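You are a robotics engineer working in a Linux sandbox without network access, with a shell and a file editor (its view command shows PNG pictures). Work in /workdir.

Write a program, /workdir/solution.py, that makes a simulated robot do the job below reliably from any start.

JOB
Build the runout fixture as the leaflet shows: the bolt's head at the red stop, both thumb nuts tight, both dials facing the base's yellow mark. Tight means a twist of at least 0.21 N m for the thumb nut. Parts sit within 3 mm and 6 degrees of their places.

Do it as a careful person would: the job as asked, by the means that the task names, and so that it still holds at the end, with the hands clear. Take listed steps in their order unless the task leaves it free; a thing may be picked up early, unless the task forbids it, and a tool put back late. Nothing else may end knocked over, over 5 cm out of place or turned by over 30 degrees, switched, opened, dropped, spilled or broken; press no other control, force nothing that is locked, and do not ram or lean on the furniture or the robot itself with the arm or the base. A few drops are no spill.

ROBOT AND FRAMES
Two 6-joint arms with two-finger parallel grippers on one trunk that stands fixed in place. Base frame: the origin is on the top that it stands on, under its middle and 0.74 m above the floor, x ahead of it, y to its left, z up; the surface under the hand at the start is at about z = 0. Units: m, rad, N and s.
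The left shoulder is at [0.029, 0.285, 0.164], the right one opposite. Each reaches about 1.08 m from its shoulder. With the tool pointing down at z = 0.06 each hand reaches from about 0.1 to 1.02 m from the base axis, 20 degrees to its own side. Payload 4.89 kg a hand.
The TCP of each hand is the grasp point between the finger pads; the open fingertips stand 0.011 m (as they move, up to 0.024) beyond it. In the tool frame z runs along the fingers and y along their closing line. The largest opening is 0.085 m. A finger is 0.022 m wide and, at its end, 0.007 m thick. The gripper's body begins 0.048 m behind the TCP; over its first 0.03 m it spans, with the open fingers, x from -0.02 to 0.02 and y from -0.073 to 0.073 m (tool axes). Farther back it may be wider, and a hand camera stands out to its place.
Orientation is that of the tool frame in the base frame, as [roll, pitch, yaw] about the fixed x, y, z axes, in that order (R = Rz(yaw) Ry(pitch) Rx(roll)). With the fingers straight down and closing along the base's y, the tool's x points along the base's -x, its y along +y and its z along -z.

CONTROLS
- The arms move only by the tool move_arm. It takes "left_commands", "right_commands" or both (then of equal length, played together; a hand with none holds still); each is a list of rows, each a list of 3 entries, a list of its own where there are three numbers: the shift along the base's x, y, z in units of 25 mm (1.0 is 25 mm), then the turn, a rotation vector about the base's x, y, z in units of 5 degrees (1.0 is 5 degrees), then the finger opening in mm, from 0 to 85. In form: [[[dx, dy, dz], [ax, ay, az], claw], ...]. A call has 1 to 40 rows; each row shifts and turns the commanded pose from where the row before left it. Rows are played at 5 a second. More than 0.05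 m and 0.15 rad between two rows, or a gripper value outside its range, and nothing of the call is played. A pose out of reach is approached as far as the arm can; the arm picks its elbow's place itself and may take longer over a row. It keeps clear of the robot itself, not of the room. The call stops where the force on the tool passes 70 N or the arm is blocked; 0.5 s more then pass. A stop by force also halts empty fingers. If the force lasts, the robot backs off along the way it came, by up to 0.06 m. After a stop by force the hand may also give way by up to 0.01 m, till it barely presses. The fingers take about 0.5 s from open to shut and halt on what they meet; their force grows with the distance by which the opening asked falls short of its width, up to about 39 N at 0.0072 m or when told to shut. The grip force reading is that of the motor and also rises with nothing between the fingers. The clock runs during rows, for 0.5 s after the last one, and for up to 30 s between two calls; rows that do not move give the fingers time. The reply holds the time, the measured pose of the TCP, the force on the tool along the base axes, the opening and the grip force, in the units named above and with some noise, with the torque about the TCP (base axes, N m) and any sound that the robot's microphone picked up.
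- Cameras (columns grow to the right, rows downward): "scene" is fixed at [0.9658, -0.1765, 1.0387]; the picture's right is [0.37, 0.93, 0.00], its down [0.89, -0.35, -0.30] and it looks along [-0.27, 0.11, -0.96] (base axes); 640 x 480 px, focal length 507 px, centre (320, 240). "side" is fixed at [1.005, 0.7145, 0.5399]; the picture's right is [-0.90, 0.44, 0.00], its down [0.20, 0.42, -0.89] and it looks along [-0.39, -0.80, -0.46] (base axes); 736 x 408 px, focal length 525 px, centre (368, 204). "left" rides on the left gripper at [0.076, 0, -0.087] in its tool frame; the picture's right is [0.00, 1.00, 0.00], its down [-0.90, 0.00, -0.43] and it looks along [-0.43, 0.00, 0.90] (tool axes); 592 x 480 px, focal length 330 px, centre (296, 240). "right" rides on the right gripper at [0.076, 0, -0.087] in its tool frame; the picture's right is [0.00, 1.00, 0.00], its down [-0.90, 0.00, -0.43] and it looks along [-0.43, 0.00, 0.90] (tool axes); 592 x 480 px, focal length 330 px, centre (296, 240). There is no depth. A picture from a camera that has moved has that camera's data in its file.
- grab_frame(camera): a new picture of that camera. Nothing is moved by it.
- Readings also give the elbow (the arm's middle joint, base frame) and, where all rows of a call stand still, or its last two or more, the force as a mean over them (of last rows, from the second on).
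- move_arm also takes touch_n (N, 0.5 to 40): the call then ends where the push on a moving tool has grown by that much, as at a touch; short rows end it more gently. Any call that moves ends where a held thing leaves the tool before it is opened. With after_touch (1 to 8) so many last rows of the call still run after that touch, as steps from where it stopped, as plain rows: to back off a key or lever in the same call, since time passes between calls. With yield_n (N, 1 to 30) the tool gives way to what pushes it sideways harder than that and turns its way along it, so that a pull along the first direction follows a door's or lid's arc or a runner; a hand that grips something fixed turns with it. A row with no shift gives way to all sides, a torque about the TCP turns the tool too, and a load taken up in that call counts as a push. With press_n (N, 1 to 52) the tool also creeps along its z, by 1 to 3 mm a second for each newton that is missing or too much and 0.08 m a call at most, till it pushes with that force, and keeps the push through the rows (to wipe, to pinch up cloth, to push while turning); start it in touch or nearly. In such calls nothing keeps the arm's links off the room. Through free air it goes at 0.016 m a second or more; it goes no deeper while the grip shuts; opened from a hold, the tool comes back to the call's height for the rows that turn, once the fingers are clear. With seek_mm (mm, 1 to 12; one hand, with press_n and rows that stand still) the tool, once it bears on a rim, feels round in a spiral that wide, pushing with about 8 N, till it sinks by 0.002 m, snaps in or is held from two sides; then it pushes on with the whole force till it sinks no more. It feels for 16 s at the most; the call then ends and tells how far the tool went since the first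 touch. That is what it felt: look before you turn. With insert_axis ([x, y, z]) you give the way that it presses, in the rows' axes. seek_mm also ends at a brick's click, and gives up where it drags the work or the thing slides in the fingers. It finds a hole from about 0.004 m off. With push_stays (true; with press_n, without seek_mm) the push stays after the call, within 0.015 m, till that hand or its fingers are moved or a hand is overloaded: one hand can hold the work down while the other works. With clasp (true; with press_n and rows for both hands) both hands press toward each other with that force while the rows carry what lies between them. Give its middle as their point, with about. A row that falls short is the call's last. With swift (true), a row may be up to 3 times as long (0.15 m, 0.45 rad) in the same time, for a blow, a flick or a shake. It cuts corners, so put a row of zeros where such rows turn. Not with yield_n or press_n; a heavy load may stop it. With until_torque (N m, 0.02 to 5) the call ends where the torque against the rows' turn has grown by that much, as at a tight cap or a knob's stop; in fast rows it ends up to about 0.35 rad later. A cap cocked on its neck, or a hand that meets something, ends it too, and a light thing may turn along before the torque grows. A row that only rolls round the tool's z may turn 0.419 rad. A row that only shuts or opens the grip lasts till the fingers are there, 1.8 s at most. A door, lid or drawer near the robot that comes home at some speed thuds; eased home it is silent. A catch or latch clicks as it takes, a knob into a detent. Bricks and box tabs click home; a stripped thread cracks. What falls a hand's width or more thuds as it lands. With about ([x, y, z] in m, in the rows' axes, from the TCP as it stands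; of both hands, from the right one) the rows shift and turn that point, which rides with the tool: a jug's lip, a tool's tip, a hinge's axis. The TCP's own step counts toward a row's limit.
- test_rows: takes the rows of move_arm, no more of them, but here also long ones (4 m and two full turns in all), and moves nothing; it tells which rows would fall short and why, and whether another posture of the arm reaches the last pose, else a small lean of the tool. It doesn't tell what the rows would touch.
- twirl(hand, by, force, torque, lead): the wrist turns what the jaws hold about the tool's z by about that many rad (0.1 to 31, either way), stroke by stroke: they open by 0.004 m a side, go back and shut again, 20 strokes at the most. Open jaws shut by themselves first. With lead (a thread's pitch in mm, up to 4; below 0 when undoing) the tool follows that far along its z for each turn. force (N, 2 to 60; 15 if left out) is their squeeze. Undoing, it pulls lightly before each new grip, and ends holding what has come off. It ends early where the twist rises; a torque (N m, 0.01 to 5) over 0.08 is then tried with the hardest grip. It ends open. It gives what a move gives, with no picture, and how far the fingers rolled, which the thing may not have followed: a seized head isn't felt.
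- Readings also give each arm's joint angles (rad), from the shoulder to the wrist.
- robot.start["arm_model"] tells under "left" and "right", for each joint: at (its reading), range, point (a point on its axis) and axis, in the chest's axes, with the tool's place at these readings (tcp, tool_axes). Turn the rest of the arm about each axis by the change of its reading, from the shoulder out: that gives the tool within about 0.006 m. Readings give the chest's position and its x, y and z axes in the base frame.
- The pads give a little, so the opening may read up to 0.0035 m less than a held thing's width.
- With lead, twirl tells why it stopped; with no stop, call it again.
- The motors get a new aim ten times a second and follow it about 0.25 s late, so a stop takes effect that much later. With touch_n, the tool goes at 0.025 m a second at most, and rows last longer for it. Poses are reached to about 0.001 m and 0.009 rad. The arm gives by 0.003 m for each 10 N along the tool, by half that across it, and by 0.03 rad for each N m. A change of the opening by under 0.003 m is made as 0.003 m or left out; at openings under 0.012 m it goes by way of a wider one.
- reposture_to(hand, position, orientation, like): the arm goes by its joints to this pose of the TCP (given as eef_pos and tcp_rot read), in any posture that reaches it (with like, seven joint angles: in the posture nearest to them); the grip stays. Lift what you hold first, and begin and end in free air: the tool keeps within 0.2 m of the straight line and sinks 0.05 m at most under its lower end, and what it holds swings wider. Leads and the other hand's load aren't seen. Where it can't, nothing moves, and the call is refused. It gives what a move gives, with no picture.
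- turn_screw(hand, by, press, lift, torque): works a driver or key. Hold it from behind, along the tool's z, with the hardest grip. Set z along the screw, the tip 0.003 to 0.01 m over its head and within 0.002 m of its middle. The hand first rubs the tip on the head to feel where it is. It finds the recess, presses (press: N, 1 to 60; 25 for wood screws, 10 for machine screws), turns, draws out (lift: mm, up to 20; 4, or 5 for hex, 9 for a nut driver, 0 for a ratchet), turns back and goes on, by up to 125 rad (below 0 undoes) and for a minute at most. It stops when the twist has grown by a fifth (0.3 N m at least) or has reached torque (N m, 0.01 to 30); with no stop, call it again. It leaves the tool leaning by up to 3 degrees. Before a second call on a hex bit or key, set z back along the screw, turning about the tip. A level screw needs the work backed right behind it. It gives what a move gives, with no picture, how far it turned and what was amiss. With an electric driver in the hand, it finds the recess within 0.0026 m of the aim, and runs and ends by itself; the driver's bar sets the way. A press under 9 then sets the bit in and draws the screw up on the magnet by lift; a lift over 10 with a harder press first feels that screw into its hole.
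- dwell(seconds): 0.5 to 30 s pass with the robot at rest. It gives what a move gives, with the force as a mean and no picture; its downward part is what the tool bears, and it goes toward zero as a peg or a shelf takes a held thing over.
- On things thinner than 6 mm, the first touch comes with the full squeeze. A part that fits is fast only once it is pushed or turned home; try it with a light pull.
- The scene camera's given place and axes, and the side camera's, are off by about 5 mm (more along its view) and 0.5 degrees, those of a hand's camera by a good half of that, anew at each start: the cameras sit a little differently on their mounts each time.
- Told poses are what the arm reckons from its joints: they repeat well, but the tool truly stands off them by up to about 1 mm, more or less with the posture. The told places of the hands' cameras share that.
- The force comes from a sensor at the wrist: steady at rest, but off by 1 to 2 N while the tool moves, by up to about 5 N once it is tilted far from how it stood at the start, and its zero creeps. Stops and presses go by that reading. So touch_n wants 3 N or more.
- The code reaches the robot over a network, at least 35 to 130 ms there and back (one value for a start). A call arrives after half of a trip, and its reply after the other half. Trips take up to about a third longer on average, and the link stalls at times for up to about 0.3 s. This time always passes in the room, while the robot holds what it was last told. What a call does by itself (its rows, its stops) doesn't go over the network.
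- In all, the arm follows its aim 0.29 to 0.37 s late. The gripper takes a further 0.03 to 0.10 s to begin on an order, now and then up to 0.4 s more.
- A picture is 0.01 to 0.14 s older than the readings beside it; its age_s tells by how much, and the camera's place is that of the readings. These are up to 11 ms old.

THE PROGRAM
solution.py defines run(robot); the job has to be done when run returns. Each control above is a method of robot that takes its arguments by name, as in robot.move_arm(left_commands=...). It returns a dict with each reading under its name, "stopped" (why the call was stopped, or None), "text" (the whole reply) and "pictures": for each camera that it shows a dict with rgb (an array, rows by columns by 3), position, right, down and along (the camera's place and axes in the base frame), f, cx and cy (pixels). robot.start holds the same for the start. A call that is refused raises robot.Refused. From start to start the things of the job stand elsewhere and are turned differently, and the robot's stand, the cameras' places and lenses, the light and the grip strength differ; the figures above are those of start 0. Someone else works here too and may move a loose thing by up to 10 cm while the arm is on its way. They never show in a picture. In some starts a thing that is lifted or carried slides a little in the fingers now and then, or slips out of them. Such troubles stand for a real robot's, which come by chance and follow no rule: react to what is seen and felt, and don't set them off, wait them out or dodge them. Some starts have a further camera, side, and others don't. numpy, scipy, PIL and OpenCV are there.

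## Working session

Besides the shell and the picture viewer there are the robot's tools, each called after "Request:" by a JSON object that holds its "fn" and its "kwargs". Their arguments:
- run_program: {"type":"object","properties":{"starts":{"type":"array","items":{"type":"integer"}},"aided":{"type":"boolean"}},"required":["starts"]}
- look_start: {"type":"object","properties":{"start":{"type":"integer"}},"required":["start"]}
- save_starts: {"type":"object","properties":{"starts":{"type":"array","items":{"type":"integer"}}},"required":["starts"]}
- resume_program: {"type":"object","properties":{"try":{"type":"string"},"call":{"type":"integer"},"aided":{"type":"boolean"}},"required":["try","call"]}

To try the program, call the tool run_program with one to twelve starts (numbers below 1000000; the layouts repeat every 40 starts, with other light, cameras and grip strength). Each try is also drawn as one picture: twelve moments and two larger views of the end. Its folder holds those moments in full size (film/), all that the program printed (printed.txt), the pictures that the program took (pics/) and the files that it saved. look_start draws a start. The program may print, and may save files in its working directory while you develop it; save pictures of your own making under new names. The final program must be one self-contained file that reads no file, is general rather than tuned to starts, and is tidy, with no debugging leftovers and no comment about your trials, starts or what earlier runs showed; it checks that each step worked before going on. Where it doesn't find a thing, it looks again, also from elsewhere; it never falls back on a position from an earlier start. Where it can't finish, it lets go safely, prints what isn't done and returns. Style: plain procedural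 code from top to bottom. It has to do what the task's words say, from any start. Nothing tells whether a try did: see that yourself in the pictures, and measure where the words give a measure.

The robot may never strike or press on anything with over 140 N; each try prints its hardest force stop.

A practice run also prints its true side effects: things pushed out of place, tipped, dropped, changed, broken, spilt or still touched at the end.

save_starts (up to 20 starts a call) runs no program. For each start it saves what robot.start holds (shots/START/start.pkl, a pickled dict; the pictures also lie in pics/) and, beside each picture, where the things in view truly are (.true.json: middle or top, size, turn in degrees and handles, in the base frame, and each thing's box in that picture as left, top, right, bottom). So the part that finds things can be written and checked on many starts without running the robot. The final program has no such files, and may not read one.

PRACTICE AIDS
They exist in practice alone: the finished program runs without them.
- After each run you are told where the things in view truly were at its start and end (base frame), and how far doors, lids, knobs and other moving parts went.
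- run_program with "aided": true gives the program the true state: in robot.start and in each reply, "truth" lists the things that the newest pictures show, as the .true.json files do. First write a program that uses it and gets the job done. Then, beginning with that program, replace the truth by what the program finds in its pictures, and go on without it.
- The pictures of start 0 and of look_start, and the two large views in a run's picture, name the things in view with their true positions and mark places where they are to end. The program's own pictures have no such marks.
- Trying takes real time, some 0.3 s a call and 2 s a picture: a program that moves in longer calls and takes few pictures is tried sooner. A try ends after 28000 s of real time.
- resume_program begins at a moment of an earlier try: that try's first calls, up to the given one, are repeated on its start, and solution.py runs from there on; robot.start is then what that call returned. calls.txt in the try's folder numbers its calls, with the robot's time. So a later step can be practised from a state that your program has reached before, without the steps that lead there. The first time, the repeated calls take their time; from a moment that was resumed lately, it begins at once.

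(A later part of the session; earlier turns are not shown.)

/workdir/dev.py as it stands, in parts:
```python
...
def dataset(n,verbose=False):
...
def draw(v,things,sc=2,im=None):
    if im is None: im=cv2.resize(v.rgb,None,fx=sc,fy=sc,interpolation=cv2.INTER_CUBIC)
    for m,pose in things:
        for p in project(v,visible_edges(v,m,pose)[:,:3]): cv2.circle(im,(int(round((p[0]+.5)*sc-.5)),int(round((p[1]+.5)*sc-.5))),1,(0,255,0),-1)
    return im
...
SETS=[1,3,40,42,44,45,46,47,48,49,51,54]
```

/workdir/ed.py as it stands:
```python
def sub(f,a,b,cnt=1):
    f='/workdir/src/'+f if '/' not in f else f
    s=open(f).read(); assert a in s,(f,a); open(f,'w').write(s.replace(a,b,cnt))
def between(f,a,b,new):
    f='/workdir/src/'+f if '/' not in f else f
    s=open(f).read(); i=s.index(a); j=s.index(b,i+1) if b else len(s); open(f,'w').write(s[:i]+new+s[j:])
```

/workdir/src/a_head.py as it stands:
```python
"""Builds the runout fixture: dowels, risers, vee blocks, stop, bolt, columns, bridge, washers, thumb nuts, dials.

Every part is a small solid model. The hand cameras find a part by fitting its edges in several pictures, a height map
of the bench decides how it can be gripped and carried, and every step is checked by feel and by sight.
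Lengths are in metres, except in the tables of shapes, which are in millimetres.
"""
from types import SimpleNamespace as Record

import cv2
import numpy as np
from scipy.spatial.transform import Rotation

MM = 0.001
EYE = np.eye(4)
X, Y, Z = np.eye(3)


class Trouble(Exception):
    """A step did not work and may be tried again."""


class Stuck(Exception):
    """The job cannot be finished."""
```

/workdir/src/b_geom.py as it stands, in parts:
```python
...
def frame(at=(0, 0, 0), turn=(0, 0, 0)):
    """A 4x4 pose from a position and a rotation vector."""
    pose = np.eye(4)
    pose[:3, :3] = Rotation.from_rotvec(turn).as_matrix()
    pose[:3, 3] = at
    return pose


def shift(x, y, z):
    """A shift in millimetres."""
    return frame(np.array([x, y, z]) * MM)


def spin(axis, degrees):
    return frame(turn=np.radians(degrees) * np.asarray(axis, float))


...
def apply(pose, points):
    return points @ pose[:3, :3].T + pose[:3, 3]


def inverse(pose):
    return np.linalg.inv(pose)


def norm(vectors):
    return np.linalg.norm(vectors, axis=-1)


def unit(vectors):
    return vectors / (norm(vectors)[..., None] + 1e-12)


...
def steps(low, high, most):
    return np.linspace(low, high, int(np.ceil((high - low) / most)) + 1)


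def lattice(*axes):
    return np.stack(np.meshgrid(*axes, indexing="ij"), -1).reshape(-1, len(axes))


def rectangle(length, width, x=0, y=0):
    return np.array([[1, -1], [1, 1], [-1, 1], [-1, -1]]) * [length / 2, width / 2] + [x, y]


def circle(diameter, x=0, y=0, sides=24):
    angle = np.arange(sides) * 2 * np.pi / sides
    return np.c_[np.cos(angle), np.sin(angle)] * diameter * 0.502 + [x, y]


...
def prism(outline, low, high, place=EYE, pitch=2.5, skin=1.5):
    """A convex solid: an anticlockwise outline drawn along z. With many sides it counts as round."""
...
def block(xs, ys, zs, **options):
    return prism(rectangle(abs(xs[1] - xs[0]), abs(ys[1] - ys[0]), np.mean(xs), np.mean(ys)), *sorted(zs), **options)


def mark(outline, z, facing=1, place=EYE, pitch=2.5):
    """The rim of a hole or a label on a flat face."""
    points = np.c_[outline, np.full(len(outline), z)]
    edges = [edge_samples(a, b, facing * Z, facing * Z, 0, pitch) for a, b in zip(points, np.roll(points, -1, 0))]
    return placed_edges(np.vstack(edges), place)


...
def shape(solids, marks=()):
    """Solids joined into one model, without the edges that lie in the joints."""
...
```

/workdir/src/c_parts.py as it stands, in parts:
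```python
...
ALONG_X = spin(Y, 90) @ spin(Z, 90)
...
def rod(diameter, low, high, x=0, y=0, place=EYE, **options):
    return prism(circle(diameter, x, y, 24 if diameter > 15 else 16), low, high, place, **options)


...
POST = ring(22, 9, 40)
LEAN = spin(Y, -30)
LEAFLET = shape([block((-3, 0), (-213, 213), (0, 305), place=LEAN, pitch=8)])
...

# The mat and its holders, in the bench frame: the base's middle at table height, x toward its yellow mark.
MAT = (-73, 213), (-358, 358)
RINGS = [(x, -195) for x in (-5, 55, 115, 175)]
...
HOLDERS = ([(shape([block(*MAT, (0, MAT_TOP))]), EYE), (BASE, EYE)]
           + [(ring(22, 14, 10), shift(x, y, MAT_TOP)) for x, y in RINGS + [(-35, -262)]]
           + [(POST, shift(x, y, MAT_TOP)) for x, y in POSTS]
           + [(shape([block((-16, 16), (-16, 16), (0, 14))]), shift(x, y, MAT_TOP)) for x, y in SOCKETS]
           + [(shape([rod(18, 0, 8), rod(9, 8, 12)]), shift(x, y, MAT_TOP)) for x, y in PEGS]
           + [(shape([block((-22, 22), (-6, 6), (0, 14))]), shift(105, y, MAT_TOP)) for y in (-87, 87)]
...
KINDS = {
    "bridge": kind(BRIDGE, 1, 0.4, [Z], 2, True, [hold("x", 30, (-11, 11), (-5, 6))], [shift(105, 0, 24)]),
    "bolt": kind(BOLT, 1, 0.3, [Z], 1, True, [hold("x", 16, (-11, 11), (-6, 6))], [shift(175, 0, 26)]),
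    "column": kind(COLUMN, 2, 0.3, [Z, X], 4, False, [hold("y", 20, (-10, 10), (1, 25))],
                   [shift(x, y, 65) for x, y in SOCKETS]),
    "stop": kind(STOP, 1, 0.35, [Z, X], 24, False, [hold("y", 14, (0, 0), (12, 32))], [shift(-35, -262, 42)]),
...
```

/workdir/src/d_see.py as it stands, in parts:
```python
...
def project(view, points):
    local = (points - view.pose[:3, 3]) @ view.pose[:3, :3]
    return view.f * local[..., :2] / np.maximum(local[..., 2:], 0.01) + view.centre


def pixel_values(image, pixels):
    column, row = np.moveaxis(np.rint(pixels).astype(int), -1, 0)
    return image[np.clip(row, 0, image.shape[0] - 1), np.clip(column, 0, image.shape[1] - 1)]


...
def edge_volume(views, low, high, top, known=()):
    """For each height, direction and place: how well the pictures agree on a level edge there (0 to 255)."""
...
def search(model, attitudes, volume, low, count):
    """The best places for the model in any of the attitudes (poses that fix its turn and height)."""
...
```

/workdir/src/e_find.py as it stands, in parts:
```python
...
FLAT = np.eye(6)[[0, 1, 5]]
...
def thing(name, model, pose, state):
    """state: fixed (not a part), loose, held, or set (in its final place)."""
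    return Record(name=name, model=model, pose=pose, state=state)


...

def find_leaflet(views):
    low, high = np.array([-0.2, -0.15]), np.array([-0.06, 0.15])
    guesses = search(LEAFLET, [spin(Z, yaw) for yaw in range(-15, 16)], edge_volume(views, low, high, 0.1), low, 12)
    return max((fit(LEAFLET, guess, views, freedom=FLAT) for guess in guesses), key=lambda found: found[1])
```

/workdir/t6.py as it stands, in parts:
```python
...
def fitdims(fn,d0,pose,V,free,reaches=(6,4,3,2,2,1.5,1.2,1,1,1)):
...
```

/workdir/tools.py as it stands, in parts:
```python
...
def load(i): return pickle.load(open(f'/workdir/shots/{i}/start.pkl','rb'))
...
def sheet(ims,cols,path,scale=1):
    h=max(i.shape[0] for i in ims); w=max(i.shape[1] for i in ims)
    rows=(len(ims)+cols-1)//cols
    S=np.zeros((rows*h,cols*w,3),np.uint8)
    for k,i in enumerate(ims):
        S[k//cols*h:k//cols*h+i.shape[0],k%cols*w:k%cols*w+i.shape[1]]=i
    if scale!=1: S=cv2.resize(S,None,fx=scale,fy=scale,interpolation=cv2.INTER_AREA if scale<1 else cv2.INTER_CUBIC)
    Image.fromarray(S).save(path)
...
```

View /workdir/tmp/a.png

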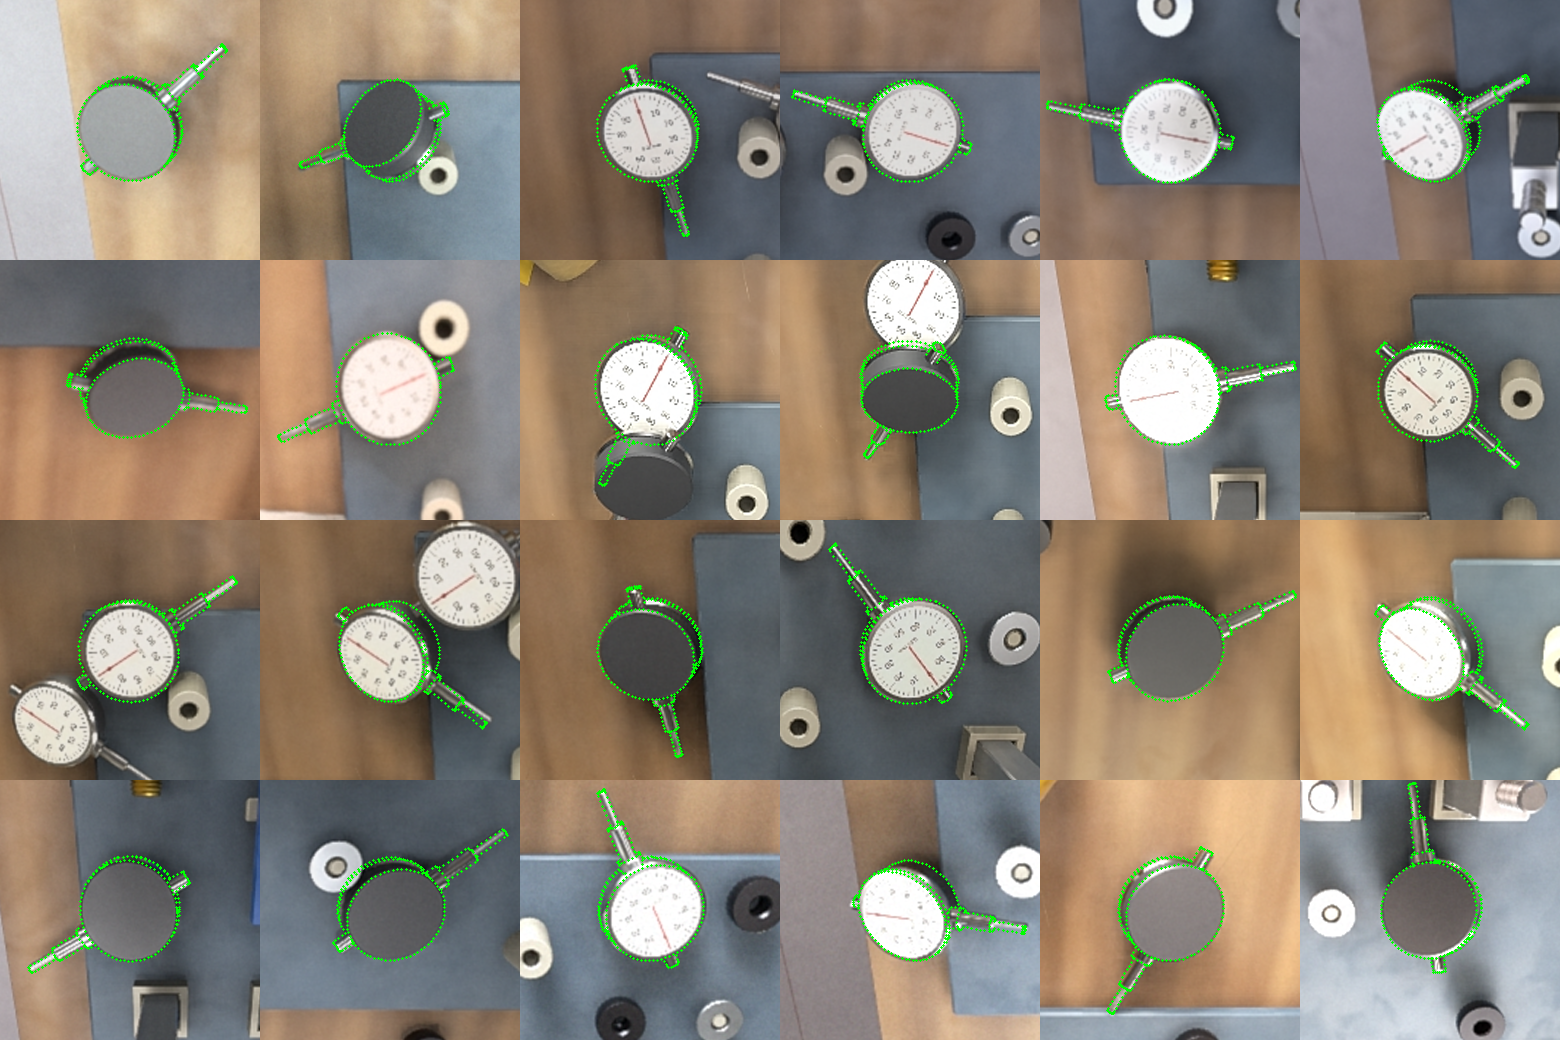

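```bash
cd /workdir && python3 - <<'EOF'
from ed import *
between('e_find.py',"    disc = np.vstack","    return votes",'''    disc = np.vstack([circle(diameter, sides=60) for diameter in range(4, 44, 2)]) * MM
    for view in views:
        facing = unit(view.pose[:3, 3] - pose[:3, 3]) @ pose[:3, 0]
        pixels = project(view, apply(pose, np.c_[np.full(len(disc), np.sign(facing) * 9.5 * MM), disc]))
        if abs(facing) > 0.4 and pixel_values(view.open, pixels).mean() > 0.9:
            colours = pixel_values(cv2.GaussianBlur(view.rgb, (0, 0), 0.8), pixels).astype(float)
            red = (colours[:, 0] - colours[:, 1]) / (colours.mean(1) + 25)
            needle = np.clip((np.percentile(red, 99.5) - np.median(red)) / 0.035 - 1, -1, 2)
            votes += facing * (needle + np.clip((np.median(colours) - 170) / 100, -0.7, 0.7))
''')
EOF
cat > t14.py <<'EOF'
exec(open('t6.py').read().split("if __name__")[0])
np.set_printoptions(suppress=True,linewidth=200,precision=2)
ims=[]
for n in (40,46,47,54,48,51):
    V,B=dataset(n); V=[v for v in V if v.tag!='low']
    p,s=find_leaflet(V); R=[]
    for dy in range(-60,61,6):
        q,d,s=fitdims(board,[426,305,30],p@shift(0,dy,0),V,(0,1,5),(4,3,2,1.5,1,1)); R.append((round(s,2),*np.round(q[:2,3]*1000),*np.round(d[[0,2]],1)))
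    print(n,np.round(p[:2,3]*1000),np.array(sorted(R)[::-1][:4]).tolist())
    ims+=[draw(v,[(LEAFLET,p)],1)[:300] for v in (V[0],V[6],V[17+6])]
tools.sheet(ims,3,'tmp/a.png',.9)
EOF
python3 t14.py
```

```text
40 [-98.   5.] [[0.53, -98.0, 5.0, 425.4, 29.3], [0.5, -98.0, 7.0, 422.1, 27.5], [0.49, -98.0, 0.0, 423.1, 33.0], [0.48, -99.0, -7.0, 426.5, 29.5]]
46 [-101.  -24.] [[0.52, -101.0, -11.0, 421.2, 27.8], [0.48, -101.0, -8.0, 426.8, 27.6], [0.48, -101.0, -18.0, 421.8, 33.7], [0.47, -101.0, -23.0, 426.3, 27.5]]
47 [-84. -49.] [[0.54, -84.0, -46.0, 421.7, 28.4], [0.54, -84.0, -46.0, 421.2, 28.1], [0.49, -84.0, -60.0, 428.2, 28.5], [0.48, -84.0, -33.0, 428.3, 28.3]]
54 [-93.  13.] [[0.38, -93.0, 1.0, 421.8, 28.1], [0.37, -93.0, 5.0, 429.6, 28.2], [0.36, -93.0, -3.0, 424.8, 30.1], [0.36, -93.0, -16.0, 425.8, 26.1]]
48 [-96.  -6.] [[0.56, -96.0, -8.0, 422.7, 27.1], [0.55, -96.0, -10.0, 422.9, 27.5], [0.54, -96.0, -15.0, 422.0, 33.8], [0.54, -96.0, -23.0, 428.3, 28.5]]
51 [-79.  10.] [[0.52, -79.0, 16.0, 421.5, 25.6], [0.51, -79.0, 20.0, 429.9, 25.2], [0.5, -79.0, 4.0, 424.3, 28.6], [0.49, -79.0, 28.0, 427.0, 26.1]]
```

View /workdir/tmp/a.png

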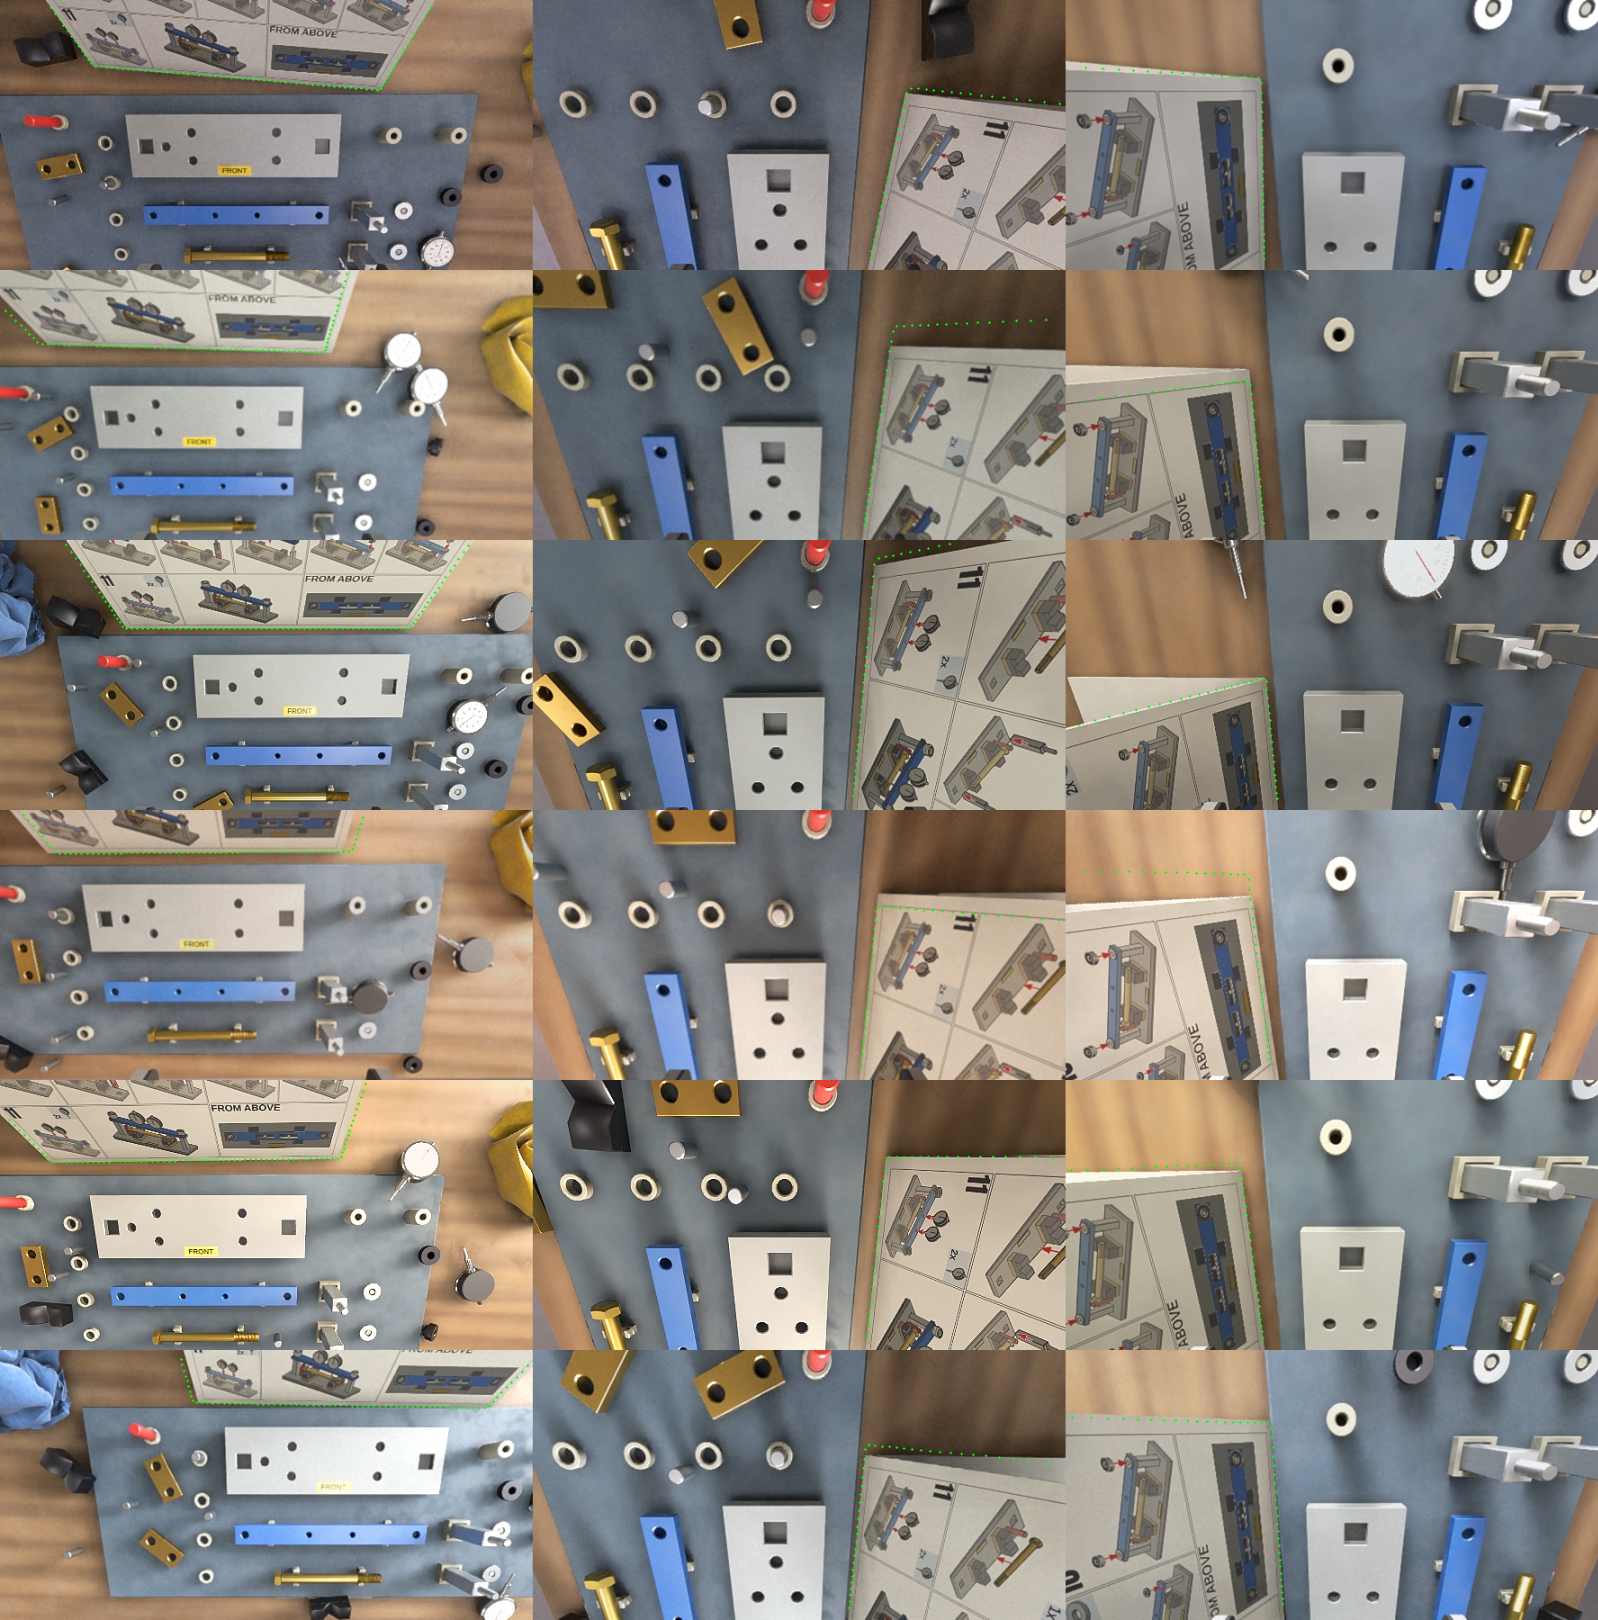

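```bash
cd /workdir && python3 - <<'EOF'
from ed import *
c='c_parts.py'; e='e_find.py'
between(c,"LEAN = spin","\n# The mat",'''LEAN = spin(Y, -28)
LEAFLET = shape([block((-3, 0), (-211, 211), (0, 303), place=LEAN)], [mark(rectangle(398, 284, 0, 151), 0, 1, LEAN @ ALONG_X)])
LEAFLET.edges = LEAFLET.edges[apply(inverse(LEAN), LEAFLET.edges[:, :3])[:, 0] > -MM]
''')
between(e,"def find_leaflet",None,'''def find_leaflet(views):
    low, high = np.array([-0.2, -0.15]), np.array([-0.06, 0.15])
    guesses = search(LEAFLET, [spin(Z, yaw) for yaw in range(-15, 16)], edge_volume(views, low, high, 0.1), low, 6)
    pose, _ = max((fit(LEAFLET, guess, views, freedom=FLAT) for guess in guesses), key=lambda found: found[1])
    return max((fit(LEAFLET, pose @ shift(0, y, 0), views, freedom=np.eye(6)[[0, 1, 4, 5]]) for y in range(-30, 31, 6)),
               key=lambda found: found[1])[0]


def find_clutter(views):
    """Points that fill the big, brightly coloured things beside the mat, such as cloths."""
    xs, ys, zs = steps(-0.45, 0.3, 0.01), steps(-0.8, 0.8, 0.01), steps(0.01, 0.14, 0.01)
    points = lattice(xs, ys, zs)
    border = lattice(steps(-0.05, 0.2, 0.01), [-0.38, 0.38], [0])
    colours = [cv2.cvtColor(cv2.medianBlur(view.rgb, 7), cv2.COLOR_RGB2HSV).astype(int) for view in views]
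    wood = np.median(np.concatenate([pixel_values(hsv, project(view, border))[pixel_values(view.open, project(view, border)) > 0, 0]
                                     for view, hsv in zip(views, colours)]))
    votes, seen = np.zeros((2, len(points)))
    for view, hsv in zip(views, colours):
        vivid = (abs((hsv[..., 0] - wood + 90) % 180 - 90) > 5) & (hsv[..., 1] > 85)
        pixels = project(view, points)
        seen += pixel_values(view.open, pixels)
        votes += pixel_values(view.open * vivid, pixels)
    full = (votes >= np.maximum(2, 0.8 * seen)) & (abs(points[:, 1]) > MAT[1][1] * MM - 0.05)
    full = np.logical_and.accumulate(full.reshape(len(xs), len(ys), len(zs)), 2)
    full &= cv2.morphologyEx(np.uint8(full[..., 0]), cv2.MORPH_OPEN, np.ones((5, 5), np.uint8))[..., None] > 0
    return points[full.ravel()]


''')
EOF
cat > src/f_room.py <<'EOF'
# ---------------------------------------------------------------- room for the hand and the arm

MAP_LOW, MAP_SIZE = np.array([-0.5, -0.85]), (950, 1700)
MARGINS = (12, 6, 3, 1)


def map_cells(points):
    index = np.clip(np.rint((points[:, :2] - MAP_LOW) / MM).astype(int), 0, np.array(MAP_SIZE) - 1)
    return index[:, 0], index[:, 1]


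def room_map(job, without=None, clutter=True):
    """The height of the bench at each millimetre, with the things on it widened by each of the margins."""
    heights = np.zeros(MAP_SIZE, np.float32)
    if clutter and len(job.clutter):
        np.maximum.at(heights, map_cells(job.clutter), job.clutter[:, 2])
        heights = cv2.dilate(heights, np.ones((11, 11), np.uint8))
    for other in job.things:
        if other is not without and other.state != "held":
            points = apply(other.pose, other.model.skin)
            np.maximum.at(heights, map_cells(points), points[:, 2].astype(np.float32))
    wide = {m: cv2.dilate(heights, cv2.getStructuringElement(cv2.MORPH_ELLIPSE if m > 1 else cv2.MORPH_RECT, (2 * m + 1,) * 2))
            for m in MARGINS}
    index = np.argwhere(wide[3][::6, ::6] > 0.03) * 6
    tops = np.c_[index * MM + MAP_LOW, wide[3][tuple(index.T)]]
    return Record(heights=wide, tops=cKDTree(np.vstack([tops, -Z])))


def headroom(room, points, margin):
    """How far the points could sink before one of them touches."""
    return (points[:, 2] - room.heights[margin][map_cells(points)]).min()


def fingertip(width):
    """How far the fingertips stand beyond the TCP at this opening, in millimetres."""
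    return np.sqrt(57.5 ** 2 - (width / 2 - 5.5) ** 2) - 33


@lru_cache(None)
def fingers(opening, shut):
    """The solids that the fingers sweep between two openings (mm), in the tool frame."""
    inner, outer, tip, root = shut / 2, opening / 2, fingertip(shut), fingertip(opening)
    link = [(inner + 1, tip - 38), (7, -85), (70, -92), (max(68, outer + 32), -62), (outer + 32, tip - 45), (outer + 14, tip - 38)]
    return [solid for side in (EYE, spin(Z, 180)) for solid in (
        block((-11, 11), (inner, outer + 7), (root - 37.5, tip), place=side, skin=2.5, pitch=99),
        block((-9, 9), (inner, outer + 14), (root - 42, tip - 6), place=side, skin=3.5, pitch=99),
        prism(cv2.convexHull(np.float32(link))[:, 0], -19, 19, side @ ALONG_X, skin=5, pitch=99))]


PALM = np.vstack([solid.skin for solid in (
    prism([(22, -48), (-22, -48), (-42, -82), (42, -82)], -20, 20, ALONG_X, skin=5), rod(78, -190, -85, skin=8),
    block((-53, -30), (-14, 14), (-122, -80), skin=5), block((35, 100), (-17, 17), (-120, -78), skin=5))])


@lru_cache(None)
def hand_points(opening, shut):
    return np.vstack([PALM] + [solid.skin for solid in fingers(opening, shut)])


def joint_frames(arm, angles):
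    """How each joint has moved the rest of the arm, in the bench frame."""
    frames = [inverse(arm.bench) @ arm.chest]
    for point, axis, turn in zip(arm.points, arm.axes, angles - arm.zero):
        step = frame(turn=axis * turn)
        step[:3, 3] = point - step[:3, :3] @ point
        frames.append(frames[-1] @ step)
    return np.array(frames[1:])


def joint_lines(arm, frames):
    return (np.einsum("nij,nj->ni", frames[:, :3, :3], arm.points) + frames[:, :3, 3],
            np.einsum("nij,nj->ni", frames[:, :3, :3], arm.axes))


def solve(arm, pose):
    """The joint angles for a tool pose in the arm's usual posture, or None."""
    angles = arm.zero.copy()
    for _ in range(30):
        frames = joint_frames(arm, angles)
        tool = frames[-1] @ arm.tool
        error = np.concatenate(gap(tool, pose))
        points, axes = joint_lines(arm, frames)
        if norm(error) < 2e-3:
            angles[-1] = (angles[-1] + np.pi) % (2 * np.pi) - np.pi
            inside = (angles > arm.ranges[:, 0] + 0.1) & (angles < arm.ranges[:, 1] - 0.1)
            return angles if (inside | (norm(axes) == 0)).all() else None
        if abs(error[3:] @ axes[-1]) > 0.5:
            angles[-1] += error[3:] @ axes[-1]
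            continue
        slopes = np.c_[np.cross(axes, tool[:3, 3] - points), axes]
        step = slopes @ np.linalg.solve(slopes.T @ slopes + 1e-4 * np.eye(6), error)
        angles[:-1] = np.clip(angles + step / max(1, abs(step).max() / 0.4), *arm.ranges.T)[:-1]
        angles[-1] += step[-1] / max(1, abs(step).max() / 0.4)
    return None


def arm_clearance(arm, room, angles):
    """The least distance from the arm's links to the table and the things on it."""
    points, axes = joint_lines(arm, joint_frames(arm, angles))
    elbow = points[3] + (points[1] - points[3]) @ axes[1] * axes[1]
    links = [(points[1], elbow, 0.052), (elbow, points[3], 0.06), (points[3], points[4], 0.045),
             (points[4], points[5], 0.055), (points[5], points[6], 0.055)]
    centres = np.vstack([np.linspace(a, b, 20) for a, b, _ in links])
    return (np.minimum(room.tops.query(centres)[0], centres[:, 2] - 0.03) - np.repeat([link[2] for link in links], 20)).min()


EOF
sed -i 's/^from types import/from functools import lru_cache\nfrom types import/; s/^from scipy.spatial.transform/from scipy.spatial import cKDTree\nfrom scipy.spatial.transform/' src/a_head.py
sed -i 's/\[a-e\]_/[a-f]_/' dev.py
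cat > t15.py <<'EOF'
exec(open('dev.py').read())
np.set_printoptions(suppress=True,linewidth=200,precision=2)
ims=[]
for n in SETS:
    V,B=dataset(n); V=[v for v in V if v.tag!='low']; r=tools.load(n%40)
    t=time.time(); lp=find_leaflet(V); t1=time.time()-t
    job=Record(things=[thing('holder',m,p,'fixed') for m,p in HOLDERS]+[thing('leaflet',LEAFLET,lp,'fixed')]+[thing(k,KINDS[k].model,p,'loose') for k,p in pickle.load(open(f'tmp/things{n}.pkl','rb')) if k!='leaflet'])
    t=time.time(); job.clutter=find_clutter(V); t2=time.time()-t; t=time.time(); room=room_map(job); t3=time.time()-t
    pickle.dump(([(t.name,t.pose) for t in job.things if t.name!='holder'],job.clutter,B),open(f'tmp/world{n}.pkl','wb'))
    print(n,np.round(lp[:2,3]*1000),np.degrees(gap(EYE,lp)[1]),round(t1,1),round(t2,1),round(t3,2))
    h=room.heights[1][150:820,150:1550]; ims.append(cv2.applyColorMap(np.uint8(np.clip(h/.15,0,1)**.6*255),cv2.COLORMAP_TURBO)[...,::-1])
tools.sheet(ims,3,'tmp/a.png',.42)
EOF
python3 t15.py
```

```text
1 [-81. -16.] [-0.02  1.62 -1.12] 4.9 1.0 0.07
3 [-78.  12.] [-0.    0.5  -0.77] 5.1 0.9 0.07
40 [-98.   7.] [-0.02  0.57 -4.5 ] 5.1 0.9 0.07
42 [-90.  -0.] [-0.05  1.39 -3.88] 4.8 1.0 0.07
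44 [-100.   12.] [0.01 0.27 5.07] 5.1 0.9 0.07
45 [-78.   9.] [-0.    0.93 -0.24] 5.1 1.0 0.08
46 [-101.  -11.] [-0.01  0.9  -1.39] 5.1 1.0 0.07
47 [-77. -45.] [ 0.   -3.76 -0.17] 5.2 0.9 0.07
48 [-96.  -8.] [0.   0.69 0.72] 4.8 1.0 0.08
49 [-88.  30.] [-0.06  2.09 -3.01] 5.1 1.0 0.07
51 [-79.  14.] [ 0.   -0.52 -0.91] 5.2 0.9 0.07
54 [-85.  -1.] [0.   0.24 2.02] 5.0 0.9 0.07
```

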